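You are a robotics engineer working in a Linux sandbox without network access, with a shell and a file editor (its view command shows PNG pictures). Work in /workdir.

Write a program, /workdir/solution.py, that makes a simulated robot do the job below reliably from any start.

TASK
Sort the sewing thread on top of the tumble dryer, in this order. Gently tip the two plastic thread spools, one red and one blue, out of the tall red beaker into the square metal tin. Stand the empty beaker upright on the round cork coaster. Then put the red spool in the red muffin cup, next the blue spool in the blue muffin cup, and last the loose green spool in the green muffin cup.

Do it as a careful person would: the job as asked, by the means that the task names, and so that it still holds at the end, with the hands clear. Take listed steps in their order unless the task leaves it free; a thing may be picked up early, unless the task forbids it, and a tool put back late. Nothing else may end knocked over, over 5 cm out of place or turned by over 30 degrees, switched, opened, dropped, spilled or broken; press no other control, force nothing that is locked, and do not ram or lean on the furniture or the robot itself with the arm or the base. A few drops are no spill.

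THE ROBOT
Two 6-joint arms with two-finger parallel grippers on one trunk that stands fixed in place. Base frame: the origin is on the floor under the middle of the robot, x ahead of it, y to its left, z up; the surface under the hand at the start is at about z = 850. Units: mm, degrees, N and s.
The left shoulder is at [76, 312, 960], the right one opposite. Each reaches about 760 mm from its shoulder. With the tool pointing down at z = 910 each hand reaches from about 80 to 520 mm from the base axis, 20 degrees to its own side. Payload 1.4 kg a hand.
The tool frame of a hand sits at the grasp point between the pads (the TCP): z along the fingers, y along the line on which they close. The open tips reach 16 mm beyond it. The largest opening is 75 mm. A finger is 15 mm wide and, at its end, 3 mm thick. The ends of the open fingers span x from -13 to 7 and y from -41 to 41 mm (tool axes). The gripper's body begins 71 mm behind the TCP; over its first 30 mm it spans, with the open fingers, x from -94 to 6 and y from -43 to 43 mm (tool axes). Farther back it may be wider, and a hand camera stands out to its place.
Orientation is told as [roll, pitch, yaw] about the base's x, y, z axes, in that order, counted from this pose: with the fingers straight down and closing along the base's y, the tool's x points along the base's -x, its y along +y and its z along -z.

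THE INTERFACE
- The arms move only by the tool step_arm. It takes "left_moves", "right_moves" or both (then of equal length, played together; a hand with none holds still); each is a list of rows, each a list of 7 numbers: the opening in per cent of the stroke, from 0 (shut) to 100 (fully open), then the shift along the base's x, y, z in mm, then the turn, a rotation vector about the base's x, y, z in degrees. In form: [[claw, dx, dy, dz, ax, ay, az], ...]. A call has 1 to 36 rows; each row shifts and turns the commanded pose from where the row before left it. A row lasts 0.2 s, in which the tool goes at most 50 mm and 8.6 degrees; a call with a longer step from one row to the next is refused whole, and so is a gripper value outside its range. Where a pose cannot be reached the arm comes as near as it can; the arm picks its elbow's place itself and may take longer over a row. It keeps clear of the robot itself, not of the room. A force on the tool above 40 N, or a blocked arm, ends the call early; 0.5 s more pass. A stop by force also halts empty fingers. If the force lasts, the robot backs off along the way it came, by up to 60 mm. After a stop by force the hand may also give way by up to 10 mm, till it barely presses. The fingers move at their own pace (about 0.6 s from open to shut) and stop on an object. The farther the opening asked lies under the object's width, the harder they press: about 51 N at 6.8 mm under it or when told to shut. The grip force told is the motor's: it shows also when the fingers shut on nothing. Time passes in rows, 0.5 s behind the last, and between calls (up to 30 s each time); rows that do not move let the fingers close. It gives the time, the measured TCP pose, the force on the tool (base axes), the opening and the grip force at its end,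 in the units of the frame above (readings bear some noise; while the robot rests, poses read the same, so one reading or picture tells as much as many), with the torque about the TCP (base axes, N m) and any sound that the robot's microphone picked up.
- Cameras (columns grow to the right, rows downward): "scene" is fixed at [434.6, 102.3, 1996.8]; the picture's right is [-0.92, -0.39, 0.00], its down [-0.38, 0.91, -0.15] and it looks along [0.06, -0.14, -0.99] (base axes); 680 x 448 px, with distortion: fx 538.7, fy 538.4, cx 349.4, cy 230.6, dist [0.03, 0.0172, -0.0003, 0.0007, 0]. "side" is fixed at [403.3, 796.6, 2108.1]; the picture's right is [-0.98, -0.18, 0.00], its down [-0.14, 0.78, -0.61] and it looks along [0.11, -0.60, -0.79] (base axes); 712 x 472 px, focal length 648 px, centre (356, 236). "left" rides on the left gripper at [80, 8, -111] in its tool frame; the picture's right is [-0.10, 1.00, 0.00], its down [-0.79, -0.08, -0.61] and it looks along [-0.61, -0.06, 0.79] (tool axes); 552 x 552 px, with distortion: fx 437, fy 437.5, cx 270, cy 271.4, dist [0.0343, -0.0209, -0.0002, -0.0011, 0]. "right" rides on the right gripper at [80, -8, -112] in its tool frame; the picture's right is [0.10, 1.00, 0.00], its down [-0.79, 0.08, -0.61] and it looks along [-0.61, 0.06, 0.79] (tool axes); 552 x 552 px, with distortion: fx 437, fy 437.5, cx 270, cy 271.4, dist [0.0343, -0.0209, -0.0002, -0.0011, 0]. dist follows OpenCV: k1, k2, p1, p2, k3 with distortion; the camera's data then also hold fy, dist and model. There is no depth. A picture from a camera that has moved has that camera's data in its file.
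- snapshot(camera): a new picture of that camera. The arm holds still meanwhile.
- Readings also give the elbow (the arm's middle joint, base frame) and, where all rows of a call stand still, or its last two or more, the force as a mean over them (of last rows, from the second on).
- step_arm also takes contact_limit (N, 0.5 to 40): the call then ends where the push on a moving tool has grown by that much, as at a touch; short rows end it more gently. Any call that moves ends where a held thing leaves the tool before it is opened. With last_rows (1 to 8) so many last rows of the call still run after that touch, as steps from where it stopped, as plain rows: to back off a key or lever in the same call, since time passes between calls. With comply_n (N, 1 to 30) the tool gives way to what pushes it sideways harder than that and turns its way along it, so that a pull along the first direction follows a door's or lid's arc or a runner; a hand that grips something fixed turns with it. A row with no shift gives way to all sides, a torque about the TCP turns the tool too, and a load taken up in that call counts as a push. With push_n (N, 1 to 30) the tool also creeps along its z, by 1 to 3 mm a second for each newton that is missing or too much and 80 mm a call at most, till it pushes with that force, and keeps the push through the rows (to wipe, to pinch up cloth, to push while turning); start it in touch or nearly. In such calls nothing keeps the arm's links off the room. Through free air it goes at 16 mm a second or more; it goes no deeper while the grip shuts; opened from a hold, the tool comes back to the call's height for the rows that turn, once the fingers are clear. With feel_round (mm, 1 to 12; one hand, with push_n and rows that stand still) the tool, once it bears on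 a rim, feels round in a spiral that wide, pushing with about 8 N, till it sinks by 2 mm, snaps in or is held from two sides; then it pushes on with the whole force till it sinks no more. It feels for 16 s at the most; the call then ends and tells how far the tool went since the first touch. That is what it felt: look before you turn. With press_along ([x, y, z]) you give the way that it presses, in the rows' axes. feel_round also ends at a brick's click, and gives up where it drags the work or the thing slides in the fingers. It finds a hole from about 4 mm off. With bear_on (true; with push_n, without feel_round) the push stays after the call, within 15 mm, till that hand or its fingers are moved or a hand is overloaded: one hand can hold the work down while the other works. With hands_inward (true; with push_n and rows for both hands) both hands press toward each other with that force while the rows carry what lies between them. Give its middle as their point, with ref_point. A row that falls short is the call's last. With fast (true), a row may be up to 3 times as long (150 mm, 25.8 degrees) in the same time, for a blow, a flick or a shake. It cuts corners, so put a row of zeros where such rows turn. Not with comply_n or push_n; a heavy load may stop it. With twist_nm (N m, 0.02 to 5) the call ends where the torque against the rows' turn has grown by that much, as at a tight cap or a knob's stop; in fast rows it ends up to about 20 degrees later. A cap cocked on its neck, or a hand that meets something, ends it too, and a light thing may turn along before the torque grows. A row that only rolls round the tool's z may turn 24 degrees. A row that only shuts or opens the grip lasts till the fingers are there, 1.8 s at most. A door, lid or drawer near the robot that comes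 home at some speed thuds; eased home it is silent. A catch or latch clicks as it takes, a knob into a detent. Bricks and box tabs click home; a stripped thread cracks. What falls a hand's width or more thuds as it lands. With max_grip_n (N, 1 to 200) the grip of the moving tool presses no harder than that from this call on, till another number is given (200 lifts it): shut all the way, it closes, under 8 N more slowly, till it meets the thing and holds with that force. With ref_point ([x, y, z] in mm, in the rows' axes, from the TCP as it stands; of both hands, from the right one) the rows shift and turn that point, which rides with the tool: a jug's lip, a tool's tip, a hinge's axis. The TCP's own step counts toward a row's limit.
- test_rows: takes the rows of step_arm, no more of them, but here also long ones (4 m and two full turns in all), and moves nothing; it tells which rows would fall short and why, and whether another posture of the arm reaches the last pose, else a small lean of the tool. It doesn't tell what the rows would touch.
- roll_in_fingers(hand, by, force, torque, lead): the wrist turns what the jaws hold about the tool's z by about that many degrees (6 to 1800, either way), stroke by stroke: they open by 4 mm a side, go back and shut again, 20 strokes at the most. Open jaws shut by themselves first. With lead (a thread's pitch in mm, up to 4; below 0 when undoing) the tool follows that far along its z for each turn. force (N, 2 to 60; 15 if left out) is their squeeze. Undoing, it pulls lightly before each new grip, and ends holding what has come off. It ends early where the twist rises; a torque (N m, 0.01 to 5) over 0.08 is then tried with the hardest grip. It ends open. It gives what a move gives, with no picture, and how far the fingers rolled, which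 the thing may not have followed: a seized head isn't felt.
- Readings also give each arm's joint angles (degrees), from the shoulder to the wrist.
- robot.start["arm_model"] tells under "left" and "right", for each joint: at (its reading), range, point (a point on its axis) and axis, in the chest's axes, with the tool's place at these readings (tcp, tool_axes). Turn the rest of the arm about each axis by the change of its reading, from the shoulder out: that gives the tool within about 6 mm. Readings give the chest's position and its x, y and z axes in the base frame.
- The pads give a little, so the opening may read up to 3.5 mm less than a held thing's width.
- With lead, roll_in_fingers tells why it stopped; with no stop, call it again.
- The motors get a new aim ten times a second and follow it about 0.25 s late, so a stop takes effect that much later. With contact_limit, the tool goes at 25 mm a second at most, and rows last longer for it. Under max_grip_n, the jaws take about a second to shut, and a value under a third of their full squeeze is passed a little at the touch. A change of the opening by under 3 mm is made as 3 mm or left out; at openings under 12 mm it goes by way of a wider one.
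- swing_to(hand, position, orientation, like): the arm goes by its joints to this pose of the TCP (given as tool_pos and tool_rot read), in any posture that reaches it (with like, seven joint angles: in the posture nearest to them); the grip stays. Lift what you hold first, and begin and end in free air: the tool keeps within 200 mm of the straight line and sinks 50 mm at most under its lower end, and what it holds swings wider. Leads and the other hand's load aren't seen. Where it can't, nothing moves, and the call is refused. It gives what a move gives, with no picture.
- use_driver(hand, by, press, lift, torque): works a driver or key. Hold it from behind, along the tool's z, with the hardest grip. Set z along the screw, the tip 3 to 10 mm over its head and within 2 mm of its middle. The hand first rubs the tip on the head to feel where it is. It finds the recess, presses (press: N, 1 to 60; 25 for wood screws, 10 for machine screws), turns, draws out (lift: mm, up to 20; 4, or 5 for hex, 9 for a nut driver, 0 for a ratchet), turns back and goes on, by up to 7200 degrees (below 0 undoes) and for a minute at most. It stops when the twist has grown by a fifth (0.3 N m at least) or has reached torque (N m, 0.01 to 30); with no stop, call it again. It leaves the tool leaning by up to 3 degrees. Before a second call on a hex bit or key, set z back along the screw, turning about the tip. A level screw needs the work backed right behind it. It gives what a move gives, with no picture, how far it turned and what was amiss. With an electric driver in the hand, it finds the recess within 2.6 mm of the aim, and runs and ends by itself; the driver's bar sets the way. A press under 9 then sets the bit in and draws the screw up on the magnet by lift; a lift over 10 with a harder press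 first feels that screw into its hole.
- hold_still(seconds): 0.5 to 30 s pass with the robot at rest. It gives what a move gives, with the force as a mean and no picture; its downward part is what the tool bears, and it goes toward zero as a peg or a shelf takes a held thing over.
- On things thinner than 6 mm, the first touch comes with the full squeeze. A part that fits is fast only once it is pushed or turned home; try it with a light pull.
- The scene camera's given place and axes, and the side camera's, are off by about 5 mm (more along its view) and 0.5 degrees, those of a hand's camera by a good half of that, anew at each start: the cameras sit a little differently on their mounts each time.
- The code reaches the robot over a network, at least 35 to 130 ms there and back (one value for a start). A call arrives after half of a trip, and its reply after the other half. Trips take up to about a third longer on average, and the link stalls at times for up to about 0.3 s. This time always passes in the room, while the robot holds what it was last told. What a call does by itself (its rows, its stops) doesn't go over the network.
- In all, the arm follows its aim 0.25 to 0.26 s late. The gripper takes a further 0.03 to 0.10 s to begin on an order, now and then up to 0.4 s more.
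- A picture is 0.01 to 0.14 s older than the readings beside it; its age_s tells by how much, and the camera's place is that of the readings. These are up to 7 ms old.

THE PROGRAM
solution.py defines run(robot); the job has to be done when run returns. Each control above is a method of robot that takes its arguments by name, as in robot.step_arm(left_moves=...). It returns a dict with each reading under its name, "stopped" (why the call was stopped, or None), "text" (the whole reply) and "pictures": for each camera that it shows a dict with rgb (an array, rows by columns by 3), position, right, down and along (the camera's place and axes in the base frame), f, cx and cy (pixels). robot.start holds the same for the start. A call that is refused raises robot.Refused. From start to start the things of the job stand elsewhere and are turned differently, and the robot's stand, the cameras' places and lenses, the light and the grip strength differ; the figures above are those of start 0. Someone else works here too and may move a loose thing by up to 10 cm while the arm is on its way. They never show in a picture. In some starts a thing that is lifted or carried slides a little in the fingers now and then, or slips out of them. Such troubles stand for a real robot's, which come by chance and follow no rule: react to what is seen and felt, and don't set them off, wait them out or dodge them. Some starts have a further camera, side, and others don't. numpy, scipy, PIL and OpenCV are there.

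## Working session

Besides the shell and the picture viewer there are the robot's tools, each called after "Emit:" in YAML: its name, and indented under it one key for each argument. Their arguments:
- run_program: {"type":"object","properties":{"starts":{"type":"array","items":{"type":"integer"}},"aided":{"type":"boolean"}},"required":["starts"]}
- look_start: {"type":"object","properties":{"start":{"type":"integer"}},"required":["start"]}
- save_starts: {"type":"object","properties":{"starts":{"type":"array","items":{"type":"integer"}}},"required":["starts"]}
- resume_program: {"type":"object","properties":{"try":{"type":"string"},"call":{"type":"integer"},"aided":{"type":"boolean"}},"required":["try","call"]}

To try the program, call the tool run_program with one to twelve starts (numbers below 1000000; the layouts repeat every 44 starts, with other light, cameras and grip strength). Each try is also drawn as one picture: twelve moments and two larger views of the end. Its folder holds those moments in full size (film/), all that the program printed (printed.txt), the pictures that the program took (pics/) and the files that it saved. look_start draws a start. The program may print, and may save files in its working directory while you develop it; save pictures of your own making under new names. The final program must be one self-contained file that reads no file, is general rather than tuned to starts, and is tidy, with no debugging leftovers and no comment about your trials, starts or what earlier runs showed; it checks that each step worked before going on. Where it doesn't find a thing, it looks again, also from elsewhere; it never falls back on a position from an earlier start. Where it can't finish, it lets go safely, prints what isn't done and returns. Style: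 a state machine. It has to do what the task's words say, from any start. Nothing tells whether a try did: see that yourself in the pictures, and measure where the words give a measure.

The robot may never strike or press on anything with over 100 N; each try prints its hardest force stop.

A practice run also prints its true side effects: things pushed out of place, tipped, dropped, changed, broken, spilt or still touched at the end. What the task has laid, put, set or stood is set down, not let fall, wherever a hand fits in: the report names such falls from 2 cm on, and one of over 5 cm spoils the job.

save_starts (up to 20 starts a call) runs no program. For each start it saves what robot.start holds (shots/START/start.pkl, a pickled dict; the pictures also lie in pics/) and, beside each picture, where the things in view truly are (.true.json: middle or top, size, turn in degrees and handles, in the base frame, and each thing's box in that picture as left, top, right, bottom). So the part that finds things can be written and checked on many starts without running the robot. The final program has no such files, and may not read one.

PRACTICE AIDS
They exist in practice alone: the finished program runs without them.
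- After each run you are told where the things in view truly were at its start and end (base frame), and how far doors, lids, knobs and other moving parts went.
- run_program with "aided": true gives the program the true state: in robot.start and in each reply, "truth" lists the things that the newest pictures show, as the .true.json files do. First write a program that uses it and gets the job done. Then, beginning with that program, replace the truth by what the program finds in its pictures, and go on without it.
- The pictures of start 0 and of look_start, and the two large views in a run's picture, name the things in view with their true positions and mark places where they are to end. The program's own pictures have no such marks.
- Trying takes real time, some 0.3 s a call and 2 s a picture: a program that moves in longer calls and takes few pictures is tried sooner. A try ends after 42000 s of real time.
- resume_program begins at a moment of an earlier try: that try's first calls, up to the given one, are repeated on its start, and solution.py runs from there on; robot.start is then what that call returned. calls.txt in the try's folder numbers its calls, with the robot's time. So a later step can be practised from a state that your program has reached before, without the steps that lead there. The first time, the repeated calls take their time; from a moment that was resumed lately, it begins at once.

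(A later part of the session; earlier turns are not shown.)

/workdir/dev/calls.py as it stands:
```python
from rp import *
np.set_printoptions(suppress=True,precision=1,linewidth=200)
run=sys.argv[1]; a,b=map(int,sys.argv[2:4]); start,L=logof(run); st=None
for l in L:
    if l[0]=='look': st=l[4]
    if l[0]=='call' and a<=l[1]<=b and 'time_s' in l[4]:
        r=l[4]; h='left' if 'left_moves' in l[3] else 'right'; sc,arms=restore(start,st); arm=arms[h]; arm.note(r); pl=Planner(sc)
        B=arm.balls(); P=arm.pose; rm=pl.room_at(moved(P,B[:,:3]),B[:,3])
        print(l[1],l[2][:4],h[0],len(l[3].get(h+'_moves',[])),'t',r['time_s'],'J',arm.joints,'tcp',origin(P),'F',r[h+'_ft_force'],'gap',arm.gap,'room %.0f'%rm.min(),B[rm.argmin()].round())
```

Emit:
run_program:
  starts: [44,46,48,55,58,67,82,83]
  aided: true

```text
start 44: the program ran to its end; ended at 415 s after 242 calls; force stops 0; side effects: none; picture: runs/013_start44/film.png
truly, at the start (base frame, mm): plastic beaker middle [683.0, 176.0, 915.0], turned 0.0 degrees; square cake tin middle [748.0, -46.0, 875.0], turned -164.0 degrees; coaster middle [498.0, 152.0, 852.0], turned 145.0 degrees; thread spool middle [670.0, 176.0, 875.0], turned 8.0 degrees; silicone muffin cup middle [529.0, -240.0, 866.0], turned 0.0 degrees; thread spool middle [697.0, 176.0, 877.0], turned 7.0 degrees; silicone muffin cup middle [669.0, -227.0, 866.0], turned 155.0 degrees; thread spool middle [557.0, -337.0, 870.0], turned 27.0 degrees; silicone muffin cup middle [732.0, -341.0, 866.0], turned 17.0 degrees; tumble dryer start button middle [344.0, -325.0, 760.0], slid to -0.0 (shut 0.0, open 2.0); tumble dryer power button middle [344.0, -220.0, 760.0], slid to -0.0 (shut 0.0, open 2.0); washing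 machine soap drawer middle [447.0, -504.0, 770.0], slid to 0.0 (shut 0.0, open 200.0); tumble dryer program dial middle [336.0, -65.0, 776.0], turned to -0.0 degrees (shut 0.0, open 315.0); linen napkin middle [521.0, 471.0, 914.0], its own corners [[363.0, 294.0, 916.0], [686.0, 315.0, 915.0], [672.0, 637.0, 917.0], [349.0, 617.0, 915.0]], 100% lying open; gym towel middle [590.0, -560.0, 856.0], its own corners [[802.0, -637.0, 853.0], [802.0, -630.0, 859.0], [381.0, -630.0, 859.0], [381.0, -634.0, 853.0]], 52% lying open; laundry cabinet right drawer middle [504.0, 497.0, 778.0], slid to 0.0 (shut 0.0, open 370.0)
truly, at the end (base frame, mm): plastic beaker middle [498.0, 151.0, 920.0], turned -64.0 degrees; square cake tin middle [744.0, -41.0, 875.0], turned -163.0 degrees; coaster middle [498.0, 152.0, 852.0], turned 145.0 degrees; thread spool middle [527.0, -241.0, 872.0], turned 133.0 degrees; silicone muffin cup middle [527.0, -241.0, 866.0], turned 0.0 degrees; thread spool middle [668.0, -227.0, 873.0], turned -84.0 degrees; silicone muffin cup middle [668.0, -227.0, 866.0], turned 155.0 degrees; thread spool middle [736.0, -345.0, 875.0], turned 88.0 degrees; silicone muffin cup middle [732.0, -341.0, 866.0], turned 17.0 degrees; linen napkin middle [521.0, 471.0, 914.0], its own corners [[363.0, 294.0, 916.0], [686.0, 315.0, 915.0], [672.0, 637.0, 917.0], [349.0, 617.0, 915.0]], 100% lying open; tumble dryer water tank middle [418.0, 118.0, 768.0], slid to 0.0 (shut 0.0, open 200.0); tumble dryer program dial middle [336.0, -65.0, 776.0], turned to -0.0 degrees (shut 0.0, open 315.0); washing machine soap drawer middle [447.0, -504.0, 770.0], slid to 0.0 (shut 0.0, open 200.0); laundry cabinet right drawer middle [504.0, 497.0, 778.0], slid to 0.0 (shut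 0.0, open 370.0); gym towel middle [590.0, -560.0, 856.0], its own corners [[802.0, -637.0, 853.0], [802.0, -630.0, 859.0], [381.0, -630.0, 859.0], [381.0, -634.0, 853.0]], 52% lying open
truly, parts that move: tumble dryer start button slides from 0 (shut) to 2 (open) mm: -0 at the start, -0 to -0 on the way, -0 at the end; tumble dryer power button slides from 0 (shut) to 2 (open) mm: -0 at the start, -0 to -0 on the way, -0 at the end; washing machine soap drawer slides from 0 (shut) to 200 (open) mm: 0 at the start, 0 to 0 on the way, 0 at the end; tumble dryer program dial turns from 0 (shut) to 315 (open) degrees: -0 at the start, -0 to -0 on the way, -0 at the end; laundry cabinet right drawer slides from 0 (shut) to 370 (open) mm: 0 at the start, 0 to 0 on the way, 0 at the end; tumble dryer water tank slides from 0 (shut) to 200 (open) mm: 0 at the start, 0 to 0 on the way, 0 at the end; iron heat dial turns from 0 (shut) to 270 (open) degrees: 0 at the start, 0 to 0 on the way, 0 at the end; washing machine program dial turns from 0 (shut) to 315 (open) degrees: -0 at the start, -0 to -0 on the way, -0 at the end
Done.
calls 242 robot time 413.9 real 1471 cpu 22

start 46: the program ran to its end; ended at 274 s after 169 calls; force stops 0; side effects: none; picture: runs/013_start46/film.png
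truly, at the start (base frame, mm): plastic beaker middle [610.0, 214.0, 915.0], turned 61.0 degrees; square cake tin middle [473.0, -8.0, 875.0], turned -172.0 degrees; coaster middle [391.0, 180.0, 852.0], turned 82.0 degrees; thread spool middle [603.0, 203.0, 875.0], turned 56.0 degrees; silicone muffin cup middle [479.0, -190.0, 866.0], turned 0.0 degrees; thread spool middle [616.0, 226.0, 878.0], turned 56.0 degrees; silicone muffin cup middle [670.0, -161.0, 866.0], turned 150.0 degrees; thread spool middle [545.0, -265.0, 870.0], turned 132.0 degrees; silicone muffin cup middle [782.0, -207.0, 866.0], turned -50.0 degrees; tumble dryer water tank middle [418.0, 168.0, 768.0], slid to 0.0 (shut 0.0, open 200.0); tumble dryer start button middle [344.0, -275.0, 760.0], slid to -0.0 (shut 0.0, open 2.0); tumble dryer power button middle [344.0, -170.0, 760.0], slid to -0.0 (shut 0.0, open 2.0); washing machine soap drawer middle [447.0, -454.0, 770.0], slid to 0.0 (shut 0.0, open 200.0); tumble dryer program dial middle [336.0, -15.0, 776.0], turned to -0.0 degrees (shut 0.0, open 315.0); gym towel middle [590.0, -510.0, 856.0], its own corners [[802.0, -587.0, 853.0], [802.0, -580.0, 859.0], [381.0, -580.0, 859.0], [381.0, -584.0, 853.0]], 52% lying open; linen napkin middle [521.0, 521.0, 914.0], its own corners [[363.0, 344.0, 916.0], [686.0, 365.0, 915.0], [672.0, 687.0, 917.0], [349.0, 667.0, 915.0]], 100% lying open
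truly, at the end (base frame, mm): plastic beaker middle [391.0, 179.0, 920.0], turned -26.0 degrees; square cake tin middle [473.0, -8.0, 875.0], turned -172.0 degrees; coaster middle [391.0, 180.0, 852.0], turned 82.0 degrees; thread spool middle [479.0, -191.0, 873.0], turned -47.0 degrees; silicone muffin cup middle [479.0, -190.0, 866.0], turned 0.0 degrees; thread spool middle [672.0, -161.0, 876.0], turned -59.0 degrees; silicone muffin cup middle [670.0, -161.0, 866.0], turned 150.0 degrees; thread spool middle [786.0, -209.0, 875.0], turned 68.0 degrees; silicone muffin cup middle [782.0, -207.0, 866.0], turned -50.0 degrees; tumble dryer water tank middle [418.0, 168.0, 768.0], slid to 0.0 (shut 0.0, open 200.0); linen napkin middle [521.0, 521.0, 914.0], its own corners [[363.0, 344.0, 916.0], [686.0, 365.0, 915.0], [672.0, 687.0, 917.0], [349.0, 667.0, 915.0]], 100% lying open; washing machine soap drawer middle [447.0, -454.0, 770.0], slid to 0.0 (shut 0.0, open 200.0); tumble dryer program dial middle [336.0, -15.0, 776.0], turned to -0.0 degrees (shut 0.0, open 315.0); gym towel middle [590.0, -510.0, 856.0], its own corners [[802.0, -587.0, 853.0], [802.0, -580.0, 859.0], [381.0, -580.0, 859.0], [381.0, -584.0, 853.0]], 52% lying open; laundry cabinet right drawer middle [504.0, 547.0, 778.0], slid to 0.0 (shut 0.0, open 370.0); washing machine program dial middle [356.0, -635.0, 776.0], turned to -0.0 degrees (shut 0.0, open 315.0)
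truly, parts that move: tumble dryer water tank slides from 0 (shut) to 200 (open) mm: 0 at the start, 0 to 0 on the way, 0 at the end; tumble dryer start button slides from 0 (shut) to 2 (open) mm: -0 at the start, -0 to -0 on the way, -0 at the end; tumble dryer power button slides from 0 (shut) to 2 (open) mm: -0 at the start, -0 to -0 on the way, -0 at the end; washing machine soap drawer slides from 0 (shut) to 200 (open) mm: 0 at the start, 0 to 0 on the way, 0 at the end; tumble dryer program dial turns from 0 (shut) to 315 (open) degrees: -0 at the start, -0 to -0 on the way, -0 at the end; washing machine program dial turns from 0 (shut) to 315 (open) degrees: -0 at the start, -0 to -0 on the way, -0 at the end; laundry cabinet right drawer slides from 0 (shut) to 370 (open) mm: 0 at the start, 0 to 0 on the way, 0 at the end; tumble dryer door turns from 0 (shut) to 130 (open) degrees: 0 at the start, 0 to 0 on the way, 0 at the end
Setback: the beaker is not in the middle of the coaster
Done.
calls 169 robot time 273.1 real 939 cpu 22

start 48: the program ran to its end; ended at 229 s after 135 calls; force stops 0; side effects: none; picture: runs/013_start48/film.png
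truly, at the start (base frame, mm): plastic beaker middle [590.0, 227.0, 915.0], turned -71.0 degrees; square cake tin middle [587.0, -51.0, 875.0], turned -104.0 degrees; coaster middle [453.0, 163.0, 852.0], turned -122.0 degrees; thread spool middle [586.0, 239.0, 875.0], turned -63.0 degrees; silicone muffin cup middle [460.0, -222.0, 866.0], turned 0.0 degrees; thread spool middle [595.0, 213.0, 877.0], turned -64.0 degrees; silicone muffin cup middle [550.0, -222.0, 866.0], turned 0.0 degrees; thread spool middle [414.0, -300.0, 870.0], turned 35.0 degrees; silicone muffin cup middle [754.0, -285.0, 866.0], turned -53.0 degrees; tumble dryer start button middle [394.0, -275.0, 760.0], slid to -0.0 (shut 0.0, open 2.0); tumble dryer power button middle [394.0, -170.0, 760.0], slid to -0.0 (shut 0.0, open 2.0); washing machine soap drawer middle [497.0, -454.0, 770.0], slid to 0.0 (shut 0.0, open 200.0); tumble dryer water tank middle [468.0, 168.0, 768.0], slid to 0.0 (shut 0.0, open 200.0); tumble dryer program dial middle [386.0, -15.0, 776.0], turned to -0.0 degrees (shut 0.0, open 315.0); gym towel middle [640.0, -510.0, 856.0], its own corners [[852.0, -587.0, 853.0], [852.0, -580.0, 859.0], [431.0, -580.0, 859.0], [431.0, -584.0, 853.0]], 52% lying open; linen napkin middle [571.0, 521.0, 914.0], its own corners [[413.0, 344.0, 916.0], [736.0, 365.0, 915.0], [722.0, 687.0, 917.0], [399.0, 667.0, 915.0]], 100% lying open
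truly, at the end (base frame, mm): plastic beaker middle [455.0, 161.0, 920.0], turned -107.0 degrees; square cake tin middle [587.0, -51.0, 875.0], turned -104.0 degrees; coaster middle [453.0, 163.0, 852.0], turned -122.0 degrees; thread spool middle [460.0, -223.0, 872.0], turned -62.0 degrees; silicone muffin cup middle [460.0, -222.0, 866.0], turned 0.0 degrees; thread spool middle [550.0, -221.0, 873.0], turned -45.0 degrees; silicone muffin cup middle [550.0, -222.0, 866.0], turned 0.0 degrees; thread spool middle [755.0, -284.0, 875.0], turned -9.0 degrees; silicone muffin cup middle [754.0, -285.0, 866.0], turned -53.0 degrees; tumble dryer power button middle [394.0, -170.0, 760.0], slid to -0.0 (shut 0.0, open 2.0); tumble dryer water tank middle [468.0, 168.0, 768.0], slid to 0.0 (shut 0.0, open 200.0); washing machine soap drawer middle [497.0, -454.0, 770.0], slid to 0.0 (shut 0.0, open 200.0); linen napkin middle [571.0, 521.0, 914.0], its own corners [[413.0, 344.0, 916.0], [736.0, 365.0, 915.0], [722.0, 687.0, 917.0], [399.0, 667.0, 915.0]], 100% lying open; tumble dryer program dial middle [386.0, -15.0, 776.0], turned to -0.0 degrees (shut 0.0, open 315.0); washing machine program dial middle [406.0, -635.0, 776.0], turned to -0.0 degrees (shut 0.0, open 315.0)
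truly, parts that move: tumble dryer start button slides from 0 (shut) to 2 (open) mm: -0 at the start, -0 to -0 on the way, -0 at the end; tumble dryer power button slides from 0 (shut) to 2 (open) mm: -0 at the start, -0 to -0 on the way, -0 at the end; washing machine soap drawer slides from 0 (shut) to 200 (open) mm: 0 at the start, 0 to 0 on the way, 0 at the end; tumble dryer water tank slides from 0 (shut) to 200 (open) mm: 0 at the start, 0 to 0 on the way, 0 at the end; tumble dryer program dial turns from 0 (shut) to 315 (open) degrees: -0 at the start, -0 to -0 on the way, -0 at the end; washing machine program dial turns from 0 (shut) to 315 (open) degrees: -0 at the start, -0 to -0 on the way, -0 at the end; laundry cabinet right drawer slides from 0 (shut) to 370 (open) mm: 0 at the start, 0 to 0 on the way, 0 at the end; tumble dryer door turns from 0 (shut) to 130 (open) degrees: 0 at the start, 0 to 0 on the way, 0 at the end
Done.
calls 135 robot time 228.7 real 754 cpu 17

start 55: the program ran to its end; ended at 319 s after 194 calls; force stops 0; side effects: none; picture: runs/013_start55/film.png
truly, at the start (base frame, mm): plastic beaker middle [654.0, 234.0, 915.0], turned -76.0 degrees; square cake tin middle [700.0, 20.0, 875.0], turned -163.0 degrees; coaster middle [482.0, 203.0, 852.0], turned -135.0 degrees; thread spool middle [651.0, 246.0, 875.0], turned -82.0 degrees; silicone muffin cup middle [452.0, -205.0, 866.0], turned 58.0 degrees; thread spool middle [657.0, 221.0, 878.0], turned -81.0 degrees; silicone muffin cup middle [611.0, -190.0, 866.0], turned 0.0 degrees; thread spool middle [450.0, -305.0, 870.0], turned -176.0 degrees; silicone muffin cup middle [663.0, -279.0, 866.0], turned 45.0 degrees; tumble dryer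 start button middle [344.0, -275.0, 760.0], slid to -0.0 (shut 0.0, open 2.0); tumble dryer power button middle [344.0, -170.0, 760.0], slid to -0.0 (shut 0.0, open 2.0); washing machine soap drawer middle [447.0, -454.0, 770.0], slid to 0.0 (shut 0.0, open 200.0); linen napkin middle [521.0, 521.0, 914.0], its own corners [[363.0, 344.0, 916.0], [686.0, 365.0, 915.0], [672.0, 687.0, 917.0], [349.0, 667.0, 915.0]], 100% lying open; gym towel middle [590.0, -510.0, 856.0], its own corners [[802.0, -587.0, 853.0], [802.0, -580.0, 859.0], [381.0, -580.0, 859.0], [381.0, -584.0, 853.0]], 52% lying open; tumble dryer program dial middle [336.0, -15.0, 776.0], turned to -0.0 degrees (shut 0.0, open 315.0); laundry cabinet right drawer middle [504.0, 547.0, 778.0], slid to 0.0 (shut 0.0, open 370.0)
truly, at the end (base frame, mm): plastic beaker middle [482.0, 200.0, 920.0], turned -113.0 degrees; square cake tin middle [700.0, 19.0, 875.0], turned -161.0 degrees; coaster middle [482.0, 203.0, 852.0], turned -135.0 degrees; thread spool middle [452.0, -205.0, 872.0], turned 134.0 degrees; silicone muffin cup middle [452.0, -205.0, 866.0], turned 58.0 degrees; thread spool middle [616.0, -188.0, 879.0], turned -51.0 degrees; silicone muffin cup middle [611.0, -190.0, 866.0], turned 0.0 degrees; thread spool middle [657.0, -280.0, 875.0], turned 143.0 degrees; silicone muffin cup middle [663.0, -279.0, 866.0], turned 45.0 degrees; tumble dryer water tank middle [418.0, 168.0, 768.0], slid to 0.0 (shut 0.0, open 200.0); linen napkin middle [521.0, 521.0, 914.0], its own corners [[363.0, 344.0, 916.0], [686.0, 365.0, 915.0], [672.0, 687.0, 917.0], [349.0, 667.0, 915.0]], 100% lying open; washing machine soap drawer middle [447.0, -454.0, 770.0], slid to 0.0 (shut 0.0, open 200.0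); tumble dryer program dial middle [336.0, -15.0, 776.0], turned to -0.0 degrees (shut 0.0, open 315.0); gym towel middle [590.0, -510.0, 856.0], its own corners [[802.0, -587.0, 853.0], [802.0, -580.0, 859.0], [381.0, -580.0, 859.0], [381.0, -584.0, 853.0]], 52% lying open; laundry cabinet right drawer middle [504.0, 547.0, 778.0], slid to 0.0 (shut 0.0, open 370.0)
truly, parts that move: tumble dryer start button slides from 0 (shut) to 2 (open) mm: -0 at the start, -0 to -0 on the way, -0 at the end; tumble dryer power button slides from 0 (shut) to 2 (open) mm: -0 at the start, -0 to -0 on the way, -0 at the end; washing machine soap drawer slides from 0 (shut) to 200 (open) mm: 0 at the start, 0 to 0 on the way, 0 at the end; tumble dryer program dial turns from 0 (shut) to 315 (open) degrees: -0 at the start, -0 to -0 on the way, -0 at the end; laundry cabinet right drawer slides from 0 (shut) to 370 (open) mm: 0 at the start, 0 to 0 on the way, 0 at the end; tumble dryer water tank slides from 0 (shut) to 200 (open) mm: 0 at the start, 0 to 0 on the way, 0 at the end; iron heat dial turns from 0 (shut) to 270 (open) degrees: 0 at the start, 0 to 0 on the way, 0 at the end; washing machine program dial turns from 0 (shut) to 315 (open) degrees: -0 at the start, -0 to -0 on the way, -0 at the end
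Setback: something is in the way of the grip on the red spool
Done.
calls 194 robot time 318.3 real 1037 cpu 26

start 58: the program ran to its end; ended at 187 s after 119 calls; force stops 0; side effects: none; picture: runs/013_start58/film.png
truly, at the start (base frame, mm): plastic beaker middle [522.0, 131.0, 915.0], turned 31.0 degrees; square cake tin middle [502.0, -42.0, 875.0], turned -91.0 degrees; coaster middle [386.0, 120.0, 852.0], turned 0.0 degrees; thread spool middle [511.0, 124.0, 875.0], turned 25.0 degrees; silicone muffin cup middle [376.0, -240.0, 866.0], turned 0.0 degrees; thread spool middle [534.0, 137.0, 878.0], turned 26.0 degrees; silicone muffin cup middle [497.0, -235.0, 866.0], turned 110.0 degrees; thread spool middle [451.0, -324.0, 870.0], turned 151.0 degrees; silicone muffin cup middle [600.0, -293.0, 866.0], turned -34.0 degrees; tumble dryer start button middle [344.0, -325.0, 760.0], slid to -0.0 (shut 0.0, open 2.0); tumble dryer power button middle [344.0, -220.0, 760.0], slid to -0.0 (shut 0.0, open 2.0); tumble dryer program dial middle [336.0, -65.0, 776.0], turned to -0.0 degrees (shut 0.0, open 315.0); washing machine soap drawer middle [447.0, -504.0, 770.0], slid to 0.0 (shut 0.0, open 200.0); linen napkin middle [521.0, 471.0, 914.0], its own corners [[363.0, 294.0, 916.0], [686.0, 315.0, 915.0], [672.0, 637.0, 917.0], [349.0, 617.0, 915.0]], 100% lying open; laundry cabinet right drawer middle [504.0, 497.0, 778.0], slid to 0.0 (shut 0.0, open 370.0); gym towel middle [590.0, -560.0, 856.0], its own corners [[802.0, -637.0, 853.0], [802.0, -630.0, 859.0], [381.0, -630.0, 859.0], [381.0, -634.0, 853.0]], 52% lying open
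truly, at the end (base frame, mm): plastic beaker middle [382.0, 119.0, 920.0], turned 13.0 degrees; square cake tin middle [502.0, -42.0, 875.0], turned -91.0 degrees; coaster middle [386.0, 120.0, 852.0], turned 0.0 degrees; thread spool middle [377.0, -240.0, 872.0], turned -70.0 degrees; silicone muffin cup middle [377.0, -240.0, 866.0], turned -1.0 degrees; thread spool middle [493.0, -237.0, 878.0], turned -98.0 degrees; silicone muffin cup middle [497.0, -235.0, 866.0], turned 111.0 degrees; thread spool middle [604.0, -292.0, 875.0], turned 110.0 degrees; silicone muffin cup middle [600.0, -293.0, 866.0], turned -34.0 degrees; linen napkin middle [521.0, 471.0, 914.0], its own corners [[363.0, 294.0, 916.0], [686.0, 315.0, 915.0], [672.0, 637.0, 917.0], [349.0, 617.0, 915.0]], 100% lying open; tumble dryer water tank middle [418.0, 118.0, 768.0], slid to 0.0 (shut 0.0, open 200.0); tumble dryer program dial middle [336.0, -65.0, 776.0], turned to -0.0 degrees (shut 0.0, open 315.0); washing machine soap drawer middle [447.0, -504.0, 770.0], slid to 0.0 (shut 0.0, open 200.0); laundry cabinet right drawer middle [504.0, 497.0, 778.0], slid to 0.0 (shut 0.0, open 370.0); gym towel middle [590.0, -560.0, 856.0], its own corners [[802.0, -637.0, 853.0], [802.0, -630.0, 859.0], [381.0, -630.0, 859.0], [381.0, -634.0, 853.0]], 52% lying open
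truly, parts that move: tumble dryer start button slides from 0 (shut) to 2 (open) mm: -0 at the start, -0 to -0 on the way, -0 at the end; tumble dryer power button slides from 0 (shut) to 2 (open) mm: -0 at the start, -0 to -0 on the way, -0 at the end; tumble dryer program dial turns from 0 (shut) to 315 (open) degrees: -0 at the start, -0 to -0 on the way, -0 at the end; washing machine soap drawer slides from 0 (shut) to 200 (open) mm: 0 at the start, 0 to 0 on the way, 0 at the end; laundry cabinet right drawer slides from 0 (shut) to 370 (open) mm: 0 at the start, 0 to 0 on the way, 0 at the end; tumble dryer water tank slides from 0 (shut) to 200 (open) mm: 0 at the start, 0 to 0 on the way, 0 at the end; washing machine program dial turns from 0 (shut) to 315 (open) degrees: -0 at the start, -0 to -0 on the way, -0 at the end
Done.
calls 119 robot time 186.5 real 660 cpu 13

start 67: the program ran to its end; ended at 308 s after 195 calls; force stops 0; side effects: coaster was pushed out of place; picture: runs/013_start67/film.png
truly, at the start (base frame, mm): plastic beaker middle [704.0, 296.0, 915.0], turned 97.0 degrees; square cake tin middle [691.0, 88.0, 875.0], turned 176.0 degrees; coaster middle [481.0, 211.0, 852.0], turned 132.0 degrees; thread spool middle [706.0, 283.0, 875.0], turned 105.0 degrees; silicone muffin cup middle [504.0, -140.0, 866.0], turned 0.0 degrees; thread spool middle [702.0, 310.0, 877.0], turned 104.0 degrees; silicone muffin cup middle [594.0, -140.0, 866.0], turned 0.0 degrees; thread spool middle [553.0, -214.0, 870.0], turned -122.0 degrees; silicone muffin cup middle [798.0, -214.0, 866.0], turned 79.0 degrees; tumble dryer start button middle [344.0, -225.0, 760.0], slid to -0.0 (shut 0.0, open 2.0); washing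 machine soap drawer middle [447.0, -404.0, 770.0], slid to 0.0 (shut 0.0, open 200.0); gym towel middle [590.0, -460.0, 856.0], its own corners [[802.0, -537.0, 853.0], [802.0, -530.0, 859.0], [381.0, -530.0, 859.0], [381.0, -534.0, 853.0]], 52% lying open; linen napkin middle [521.0, 571.0, 914.0], its own corners [[363.0, 394.0, 916.0], [686.0, 415.0, 915.0], [672.0, 737.0, 917.0], [349.0, 717.0, 915.0]], 100% lying open; laundry cabinet right drawer middle [504.0, 597.0, 778.0], slid to 0.0 (shut 0.0, open 370.0); washing machine program dial middle [356.0, -585.0, 776.0], turned to -0.0 degrees (shut 0.0, open 315.0); tumble dryer water tank middle [418.0, 218.0, 768.0], slid to 0.0 (shut 0.0, open 200.0)
truly, at the end (base frame, mm): plastic beaker middle [428.0, 240.0, 920.0], turned 93.0 degrees; square cake tin middle [690.0, 95.0, 875.0], turned 178.0 degrees; coaster middle [431.0, 243.0, 852.0], turned 114.0 degrees; thread spool middle [503.0, -141.0, 875.0], turned -104.0 degrees; silicone muffin cup middle [504.0, -140.0, 866.0], turned 0.0 degrees; thread spool middle [594.0, -141.0, 872.0], turned 116.0 degrees; silicone muffin cup middle [594.0, -141.0, 866.0], turned -1.0 degrees; thread spool middle [792.0, -217.0, 879.0], turned -123.0 degrees; silicone muffin cup middle [798.0, -214.0, 866.0], turned 79.0 degrees; tumble dryer water tank middle [418.0, 218.0, 768.0], slid to 0.0 (shut 0.0, open 200.0); washing machine soap drawer middle [447.0, -404.0, 770.0], slid to 0.0 (shut 0.0, open 200.0); tumble dryer power button middle [344.0, -120.0, 760.0], slid to -0.0 (shut 0.0, open 2.0); tumble dryer program dial middle [336.0, 35.0, 776.0], turned to -0.0 degrees (shut 0.0, open 315.0); linen napkin middle [521.0, 571.0, 914.0], its own corners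 [[363.0, 394.0, 916.0], [686.0, 415.0, 915.0], [672.0, 737.0, 917.0], [349.0, 717.0, 915.0]], 100% lying open; gym towel middle [590.0, -460.0, 856.0], its own corners [[802.0, -537.0, 853.0], [802.0, -530.0, 859.0], [381.0, -530.0, 859.0], [381.0, -534.0, 853.0]], 52% lying open; washing machine program dial middle [356.0, -585.0, 776.0], turned to -0.0 degrees (shut 0.0, open 315.0)
truly, parts that move: tumble dryer start button slides from 0 (shut) to 2 (open) mm: -0 at the start, -0 to -0 on the way, -0 at the end; washing machine soap drawer slides from 0 (shut) to 200 (open) mm: 0 at the start, 0 to 0 on the way, 0 at the end; laundry cabinet right drawer slides from 0 (shut) to 370 (open) mm: 0 at the start, 0 to 0 on the way, 0 at the end; washing machine program dial turns from 0 (shut) to 315 (open) degrees: -0 at the start, -0 to -0 on the way, -0 at the end; tumble dryer water tank slides from 0 (shut) to 200 (open) mm: 0 at the start, 0 to 0 on the way, 0 at the end; tumble dryer program dial turns from 0 (shut) to 315 (open) degrees: -0 at the start, -0 to -0 on the way, -0 at the end; tumble dryer power button slides from 0 (shut) to 2 (open) mm: -0 at the start, -0 to -0 on the way, -0 at the end; iron heat dial turns from 0 (shut) to 270 (open) degrees: 0 at the start, 0 to 0 on the way, 0 at the end
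Setback: the beaker is not in the middle of the coaster
Done.
calls 195 robot time 306.1 real 1048 cpu 20

start 82: the program ran to its end; ended at 287 s after 180 calls; force stops 2, the hardest at 40 N; side effects: none; picture: runs/013_start82/film.png
truly, at the start (base frame, mm): plastic beaker middle [749.0, 267.0, 915.0], turned -141.0 degrees; square cake tin middle [610.0, 44.0, 875.0], turned -170.0 degrees; coaster middle [520.0, 245.0, 852.0], turned 107.0 degrees; thread spool middle [759.0, 275.0, 875.0], turned -147.0 degrees; silicone muffin cup middle [582.0, -140.0, 866.0], turned 0.0 degrees; silicone muffin cup middle [692.0, -138.0, 866.0], turned -105.0 degrees; thread spool middle [647.0, -243.0, 870.0], turned 17.0 degrees; silicone muffin cup middle [818.0, -188.0, 866.0], turned -139.0 degrees; tumble dryer water tank middle [418.0, 218.0, 768.0], slid to 0.0 (shut 0.0, open 200.0); tumble dryer start button middle [344.0, -225.0, 760.0], slid to -0.0 (shut 0.0, open 2.0); washing machine soap drawer middle [447.0, -404.0, 770.0], slid to 0.0 (shut 0.0, open 200.0); tumble dryer program dial middle [336.0, 35.0, 776.0], turned to -0.0 degrees (shut 0.0, open 315.0); tumble dryer power button middle [344.0, -120.0, 760.0], slid to -0.0 (shut 0.0, open 2.0); gym towel middle [590.0, -460.0, 856.0], its own corners [[802.0, -537.0, 853.0], [802.0, -530.0, 859.0], [381.0, -530.0, 859.0], [381.0, -534.0, 853.0]], 52% lying open; washing machine program dial middle [356.0, -585.0, 776.0], turned to -0.0 degrees (shut 0.0, open 315.0); linen napkin middle [521.0, 571.0, 914.0], its own corners [[363.0, 394.0, 916.0], [686.0, 415.0, 915.0], [672.0, 737.0, 917.0], [349.0, 717.0, 915.0]], 100% lying open
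truly, at the end (base frame, mm): plastic beaker middle [515.0, 245.0, 920.0], turned -168.0 degrees; square cake tin middle [610.0, 44.0, 875.0], turned -171.0 degrees; coaster middle [520.0, 245.0, 852.0], turned 107.0 degrees; thread spool middle [582.0, -141.0, 873.0], turned 136.0 degrees; silicone muffin cup middle [582.0, -140.0, 866.0], turned 0.0 degrees; thread spool middle [690.0, -139.0, 875.0], turned 115.0 degrees; silicone muffin cup middle [688.0, -138.0, 866.0], turned -101.0 degrees; thread spool middle [840.0, -184.0, 879.0], turned 72.0 degrees; silicone muffin cup middle [828.0, -186.0, 866.0], turned -139.0 degrees; tumble dryer start button middle [344.0, -225.0, 760.0], slid to -0.0 (shut 0.0, open 2.0); tumble dryer water tank middle [418.0, 218.0, 768.0], slid to 0.0 (shut 0.0, open 200.0); washing machine soap drawer middle [447.0, -404.0, 770.0], slid to 0.0 (shut 0.0, open 200.0); tumble dryer power button middle [344.0, -120.0, 760.0], slid to -0.0 (shut 0.0, open 2.0); tumble dryer program dial middle [336.0, 35.0, 776.0], turned to -0.0 degrees (shut 0.0, open 315.0); linen napkin middle [521.0, 571.0, 914.0], its own corners [[363.0, 394.0, 916.0], [686.0, 415.0, 915.0], [672.0, 737.0, 917.0], [349.0, 717.0, 915.0]], 100% lying open; gym towel middle [590.0, -460.0, 856.0], its own corners [[802.0, -537.0, 853.0], [802.0, -530.0, 859.0], [381.0, -530.0, 859.0], [381.0, -534.0, 853.0]], 52% lying open
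truly, parts that move: tumble dryer water tank slides from 0 (shut) to 200 (open) mm: 0 at the start, 0 to 0 on the way, 0 at the end; tumble dryer start button slides from 0 (shut) to 2 (open) mm: -0 at the start, -0 to -0 on the way, -0 at the end; washing machine soap drawer slides from 0 (shut) to 200 (open) mm: 0 at the start, 0 to 0 on the way, 0 at the end; tumble dryer program dial turns from 0 (shut) to 315 (open) degrees: -0 at the start, -0 to -0 on the way, -0 at the end; tumble dryer power button slides from 0 (shut) to 2 (open) mm: -0 at the start, -0 to -0 on the way, -0 at the end; washing machine program dial turns from 0 (shut) to 315 (open) degrees: -0 at the start, -0 to -0 on the way, -0 at the end; laundry cabinet right drawer slides from 0 (shut) to 370 (open) mm: 0 at the start, 0 to 0 on the way, 0 at the end; iron heat dial turns from 0 (shut) to 270 (open) degrees: 0 at the start, 0 to 0 on the way, 0 at the end
Setback: the right arm stopped: stopped in row 2 (right hand): the force on the tool passed its limit at 40 N (the readings are from after the stop); the commanded pose is now the measured one
Setback: the right arm stopped: stopped in row 9 (right hand): the force on the tool passed its limit at 40 N (the readings are from after the stop); the commanded pose is now the measured one
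Done.
calls 180 robot time 286.9 real 998 cpu 19

start 83: the program ran to its end; ended at 337 s after 190 calls; force stops 0; side effects: none; picture: runs/013_start83/film.png
truly, at the start (base frame, mm): plastic beaker middle [694.0, 232.0, 915.0], turned -29.0 degrees; square cake tin middle [574.0, 10.0, 875.0], turned 102.0 degrees; coaster middle [559.0, 228.0, 852.0], turned -100.0 degrees; thread spool middle [683.0, 239.0, 875.0], turned -21.0 degrees; silicone muffin cup middle [543.0, -205.0, 866.0], turned -84.0 degrees; thread spool middle [707.0, 225.0, 877.0], turned -22.0 degrees; silicone muffin cup middle [636.0, -190.0, 866.0], turned 0.0 degrees; thread spool middle [471.0, -285.0, 870.0], turned -58.0 degrees; silicone muffin cup middle [813.0, -263.0, 866.0], turned 67.0 degrees; tumble dryer start button middle [444.0, -275.0, 760.0], slid to -0.0 (shut 0.0, open 2.0); tumble dryer power button middle [444.0, -170.0, 760.0], slid to -0.0 (shut 0.0, open 2.0); washing machine soap drawer middle [547.0, -454.0, 770.0], slid to 0.0 (shut 0.0, open 200.0); tumble dryer water tank middle [518.0, 168.0, 768.0], slid to 0.0 (shut 0.0, open 200.0); tumble dryer program dial middle [436.0, -15.0, 776.0], turned to -0.0 degrees (shut 0.0, open 315.0); washing machine program dial middle [456.0, -635.0, 776.0], turned to -0.0 degrees (shut 0.0, open 315.0); gym towel middle [690.0, -510.0, 856.0], its own corners [[902.0, -587.0, 853.0], [902.0, -580.0, 859.0], [481.0, -580.0, 859.0], [481.0, -584.0, 853.0]], 52% lying open
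truly, at the end (base frame, mm): plastic beaker middle [550.0, 228.0, 920.0], turned -47.0 degrees; square cake tin middle [571.0, 9.0, 875.0], turned 101.0 degrees; coaster middle [559.0, 228.0, 852.0], turned -100.0 degrees; thread spool middle [543.0, -205.0, 873.0], turned -50.0 degrees; silicone muffin cup middle [543.0, -205.0, 866.0], turned -84.0 degrees; thread spool middle [635.0, -190.0, 873.0], turned -57.0 degrees; silicone muffin cup middle [635.0, -191.0, 866.0], turned 0.0 degrees; thread spool middle [809.0, -272.0, 879.0], turned -52.0 degrees; silicone muffin cup middle [813.0, -263.0, 866.0], turned 67.0 degrees; tumble dryer start button middle [444.0, -275.0, 760.0], slid to -0.0 (shut 0.0, open 2.0); tumble dryer power button middle [444.0, -170.0, 760.0], slid to -0.0 (shut 0.0, open 2.0); tumble dryer water tank middle [518.0, 168.0, 768.0], slid to 0.0 (shut 0.0, open 200.0); washing machine soap drawer middle [547.0, -454.0, 770.0], slid to 0.0 (shut 0.0, open 200.0); tumble dryer program dial middle [436.0, -15.0, 776.0], turned to -0.0 degrees (shut 0.0, open 315.0); linen napkin middle [621.0, 521.0, 914.0], its own corners [[463.0, 344.0, 916.0], [786.0, 365.0, 915.0], [772.0, 687.0, 917.0], [449.0, 667.0, 915.0]], 100% lying open
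truly, parts that move: tumble dryer start button slides from 0 (shut) to 2 (open) mm: -0 at the start, -0 to -0 on the way, -0 at the end; tumble dryer power button slides from 0 (shut) to 2 (open) mm: -0 at the start, -0 to -0 on the way, -0 at the end; washing machine soap drawer slides from 0 (shut) to 200 (open) mm: 0 at the start, 0 to 0 on the way, 0 at the end; tumble dryer water tank slides from 0 (shut) to 200 (open) mm: 0 at the start, 0 to 0 on the way, 0 at the end; tumble dryer program dial turns from 0 (shut) to 315 (open) degrees: -0 at the start, -0 to -0 on the way, -0 at the end; washing machine program dial turns from 0 (shut) to 315 (open) degrees: -0 at the start, -0 to -0 on the way, -0 at the end; laundry cabinet right drawer slides from 0 (shut) to 370 (open) mm: 0 at the start, 0 to 0 on the way, 0 at the end; iron heat dial turns from 0 (shut) to 270 (open) degrees: 0 at the start, 0 to 0 on the way, 0 at the end
Done.
calls 190 robot time 336.7 real 1223 cpu 32
```

```bash
cd /workdir/runs && awk '/== take_beaker/,/== take_spool/' 013_start67/dev.txt | cut -c1-210 | head -90
```

```text
== take_beaker #26 t=40.1
  #28 left: coa tin jump [-0.1  1.1  1.9] 
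  #30 left: bea tin jump [ 2.4 -2.9 -1.8] 
  #32 left: bea jump [-1.5  1.5 -1.8] 
  #35 in(3) [703.9 295.9 906. ] head 20 pitch 24 lean 0 gap 75 room 7.2 merit -5.6 miss [ 0.4 -0.1  2.1]
      true beaker [708 293 915] yaw 87.0 tilt 0
      true spool [709 308 877] yaw 96.0 tilt 4
  #36 close gap 67.0 force 25.5
      true beaker [706 294 933] yaw 87.0 tilt 2
      true spool [704 282 893] yaw 96.0 tilt 2
      true spool [706 309 896] yaw 96.0 tilt 4
  #38 left:  hold [-1.6 -0.7  7.9  0.  -0.1 -0.2]
== pour #38 t=57.6
      true beaker [479 123 964] yaw 69.0 tilt 41
      true spool [463 136 928] yaw 77.0 tilt 42
      true spool [472 156 943] yaw 80.0 tilt 38
  #40 left:  hold [-0.9  1.9  6.  -0.4  0.6  0.7]
  #41 scene: rc bc gc coa tin gs  
      true beaker [485 151 990] yaw 64.0 tilt 40
  #43 left: tin  
      true beaker [518 165 941] yaw -13.0 tilt 96
      true beaker [521 163 942] yaw -13.0 tilt 96
      true beaker [544 137 929] yaw -38.0 tilt 120
      true beaker [548 130 929] yaw -42.0 tilt 124
      true beaker [547 129 976] yaw -42.0 tilt 124
== check_pour #49 t=87.4
      true beaker [ 289  296 1048] yaw 45.0 tilt 24
      true spool [498  77 874] yaw -68.0 tilt 180
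      true spool [462  65 868] yaw 124.0 tilt 90
  #51 scene: rc bc gc coa tin rs+new[501  75  29] bs+new[462  66  31] gs  
== stand_beaker #51 t=93.7
      true beaker [420 244 928] yaw 45.0 tilt 1
  #53 left: coa tin  hold [ 1.2 -1.2 -7.8  0.3 -0.1 -0.3]
      true beaker [427 243 927] yaw 44.0 tilt 1
      true beaker [429 240 930] yaw 44.0 tilt 1
      true beaker [429 241 920] yaw 44.0 tilt 1
  #56 in(3) [424.8 241.1 913.6] head -24 pitch 24 lean -0 gap None room 10.6 merit 11.8 miss [ 0.   1.2 -0.1]
  #60 left: bea coa tin  
      true beaker [414 241 920] yaw 79.0 tilt 0
  #62 left: rc gc coa tin rsS bs+6[458  68 -11] bea+15[415 239   0]  
PRINT Setback: the beaker is not in the middle of the coaster
== recover #62 t=109.1
  #67 scene: bea rc bc gc coa tin rs+8[493  75  -4] bs+6[458  63   0]S gs  
  #68 side: bea bc gc tin gs  
  #69 left: bea rc gc coa tin rs+12[505  72 135] bs+15[471  56  31]  
  #70 right: rc bc gc tin rs+10[502  82  51] gs bs+14[461  65  34]  
== take_beaker #70 t=113.3
  #72 left: bea coa tin  
  #74 left: bea tin jump [ 1.4 -0.7  1.4] 
  #77 in(3) [414.5 240.1 919. ] head 30 pitch 22 lean 0 gap 75 room 15.8 merit 0.7 miss [-1.6  0.5 -1.3]
  #78 close gap 70.2 force 25.3
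      true beaker [412 241 948] yaw 78.0 tilt 1
  #80 left: tin  
== stand_beaker #80 t=130.4
  #82 left: tin  
  #83 scene: rc bc gc tin rs+3[501  80  51] bs gs  
  #84 side: rc bc gc tin gs  
      true beaker [430 239 934] yaw 79.0 tilt 0
  #87 in(3) [431.  238.8 918.9] head 31 pitch 22 lean 0 gap None room 12.0 merit 12.0 miss [-0.6  0.9 -0.9]
      true beaker [427 237 920] yaw 91.0 tilt 0
  #91 left: bea+5[428 235   0] tin  
  #93 left: bea rc gc coa tin rs+8[504  73 137]  
== take_spool #93 t=146.1
```

```bash
cd /workdir/runs && awk '/== take_beaker/,/== take_spool/' 013_start46/dev.txt | cut -c1-210 | grep -v 'true.*spool' | head -70
```

```text
== take_beaker #8 t=9.7
  #10 left: coa tin jump [2.2 1.9 0.9] 
  #12 left: bea tin jump [ 2.3 -2.4 -3. ] 
  #14 left: bea+3[611 215   0] jump [-2.4  2.6 -0.3] 
  #19 in(5) [611.1 214.9 906. ] head 16 pitch 22 lean 0 gap 75 room 6.2 merit -6.1 miss [ 0.8 -0.2  0.6]
  #20 close gap 69.1 force 20.6
      true beaker [607 215 936] yaw 61.0 tilt 1
  #22 left:  
== pour #22 t=31.8
      true beaker [467  45 971] yaw 39.0 tilt 40
  #24 left:  
  #25 scene: rc bc gc coa tin gs  
      true beaker [506  61 937] yaw -11.0 tilt 96
      true beaker [508  61 940] yaw -12.0 tilt 96
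      true beaker [532  36 921] yaw -28.0 tilt 119
      true beaker [539  23 923] yaw -33.0 tilt 125
      true beaker [538  23 967] yaw -33.0 tilt 125
== check_pour #32 t=61.6
      true beaker [ 286  298 1065] yaw 18.0 tilt 20
  #34 scene: rc bc gc coa tin rs+new[484 -44  41] bs+new[491 -74   0]S gs  
== stand_beaker #34 t=68.2
      true beaker [388 181 927] yaw 23.0 tilt 3
  #36 left: coa tin  
      true beaker [393 179 930] yaw 24.0 tilt 2
      true beaker [392 178 922] yaw 23.0 tilt 3
  #39 in(3) [394.8 180.4 912. ] head -20 pitch 22 lean -0 gap None room 12.0 merit 13.9 miss [ 0.1 -0.4  0.7]
      true beaker [389 181 920] yaw 13.0 tilt 0
  #43 left: bea coa tin  
      true beaker [384 197 920] yaw -23.0 tilt 0
  #45 left: rc gc tin gs bea+18[387 197   0] rs+9[491 -52  41]  
PRINT Setback: the beaker is not in the middle of the coaster
== recover #45 t=84.3
  #50 scene: bea rc bc gc coa tin rs+6[488 -46  40] bs+17[495 -72  52] gs  
  #51 side: bea rc bc gc tin rs bs gs  
  #52 left: bea rc gc coa tin bs+4[498 -77  43] gs rs+6[492 -51  46]  
  #53 right: rc bc gc tin rs+6[488 -47  41] gs  
== take_beaker #53 t=88.7
  #55 left: bea bc coa tin  
  #57 left: bea tin  
  #62 in(5) [387.5 197.2 911. ] head 13 pitch 22 lean 0 gap 75 room 20.7 merit 3.4 miss [ 1.4 -1.3 -0.3]
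  #63 close gap 66.7 force 21.4
      true beaker [385 197 948] yaw -24.0 tilt 0
  #65 left: coa tin  hold [-1.  -0.5  4.8  0.1  0.2 -0.2]
== stand_beaker #65 t=108.8
  #68 left: coa tin  
      true beaker [389 179 932] yaw -26.0 tilt 1
  #70 in(2) [391.4 180.3 912. ] head 10 pitch 22 lean 0 gap None room 12.0 merit 12.4 miss [ 0.6 -0.1 -0.4]
  #74 left: bea coa tin  
  #76 left: bea rc gc coa tin rs bs gs  
== take_spool #76 t=124.2
```

```bash
cd /workdir/runs && awk '/^/,/== take_beaker/' 013_start67/dev.txt | cut -c1-210 | head -34; cd ../dev; python3 calls.py 013_start46 39 45; python3 calls.py 013_start67 56 62
```

```text
  #5 scene: bea rc bc gc coa tin gs  
  #6 side: bea bc gc coa tin gs  
  #7 left: rc coa tin jump [-0.7 -1.2 -5.9] 
  #8 right: rc+3[ 507 -140    0] bc+3[ 597 -139    0] gc+3[ 800 -213    0] tin+3[695  89  86] gs+3[ 556 -213    0] jump [ 2.1 -0.8  0.4] 
== draw_tin #8 t=9.7
  #10 left: bea tin+3[695  86  86] jump [ 1.9  1.2 -3.8] 
  #12 left: bea tin  
  #17 in(4) [685.5 184.8 892. ] head -4 pitch 46 lean 0 gap 30 room 13.0 merit 6.9 miss [0.1 0.3 1.5]
  #18 close gap 2.8 force 32.9
      true tin [496  90 875] yaw 177.0 tilt 0
      true coaster [430 240 852] yaw 112.0 tilt 0
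  #23 scene: bea rc bc gc tin gs coa+59[431 238   0]  
  #24 side: bea bc gc coa tin gs  
  #25 left: bea rc gc coa tin+3[500  90  88] jump [-2.2 -1.   2.4] 
  #26 right: rc bc gc tin gs  
== take_beaker #26 t=40.1
  #28 left: coa tin jump [-0.1  1.1  1.9] 
  #30 left: bea tin jump [ 2.4 -2.9 -1.8] 
  #32 left: bea jump [-1.5  1.5 -1.8] 
  #35 in(3) [703.9 295.9 906. ] head 20 pitch 24 lean 0 gap 75 room 7.2 merit -5.6 miss [ 0.4 -0.1  2.1]
      true beaker [708 293 915] yaw 87.0 tilt 0
      true spool [709 308 877] yaw 96.0 tilt 4
  #36 close gap 67.0 force 25.5
      true beaker [706 294 933] yaw 87.0 tilt 2
      true spool [704 282 893] yaw 96.0 tilt 2
      true spool [706 309 896] yaw 96.0 tilt 4
  #38 left:  hold [-1.6 -0.7  7.9  0.  -0.1 -0.2]
== pour #38 t=57.6
      true beaker [479 123 964] yaw 69.0 tilt 41
      true spool [463 136 928] yaw 77.0 tilt 42
      true spool [472 156 943] yaw 80.0 tilt 38
  #40 left:  hold [-0.9  1.9  6.  -0.4  0.6  0.7]
  #41 scene: rc bc gc coa tin gs  
      true beaker [485 151 990] yaw 64.0 tilt 40
39 step l 4 t 76.6 J [ 20.1  -9.1 158.3 -35.9  92.6   5.4] tcp [395.  180.  912.7] F [-0.6, 0.1, 4.3] gap 67.7 room 1 [62. 19. -1. -0.]
40 step l 3 t 77.8 J [ 20.   -8.6 158.3 -36.5  92.7   5.1] tcp [396.4 180.6 912.6] F [-1.4, -0.4, 2.6] gap 67.7 room 0 [ 63. -15.  -4.  -0.]
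41 step l 2 t 78.9 J [ 20.   -8.6 158.5 -36.5  92.7   5. ] tcp [395.3 181.1 911.1] F [-0.4, -1.3, 2.4] gap 74.9 room -1 [ 60. -24.   3.  -0.]
42 step l 5 t 80.5 J [ 19.6 -14.9 158.9 -30.8  92.4   5.1] tcp [385.9 186.3 924.3] F [2.4, -1.8, -3.8] gap 74.9 room 8 [  87.    9. -118.   16.]
44 step l 14 t 84.3 J [ -7.  -24.9 110.9  66.5  73.7 -27.7] tcp [ 290.1  300.  1052.5] F [-0.9, -1.2, -3.1] gap 74.9 room 30 [  7.  37. -70.   0.]
56 step l 4 t 101.5 J [ -0.4 -10.4 155.  -32.5  66.7  -9.1] tcp [424.8 242.4 913.5] F [-0.7, 0.9, 3.8] gap 67.2 room -0 [43. 22. 48. -0.]
57 step l 3 t 102.7 J [ -0.1 -10.2 155.1 -33.1  66.9  -9.3] tcp [425.3 241.  913.5] F [-0.3, 1.4, 2.8] gap 67.2 room -0 [ 55. -28.  20.  -0.]
58 step l 2 t 104.0 J [ -0.1  -9.6 155.1 -33.3  67.   -9.2] tcp [425.4 241.2 911. ] F [-0.2, 1.1, 2.3] gap 75.0 room -3 [ 40. -10.  55.  -0.]
59 step l 5 t 105.6 J [ -0.1 -15.7 155.1 -27.6  67.   -9.3] tcp [415.8 241.5 926.8] F [5.3, -0.2, -1.4] gap 75.0 room 13 [ 59. -22.  11.  -0.]
61 step l 13 t 109.1 J [ -6.6 -24.9 110.5  66.9  73.8 -27.6] tcp [ 284.9  296.3 1041.2] F [-3.5, -0.8, -6.0] gap 75.0 room 30 [  7.  38. -70.   0.]
```

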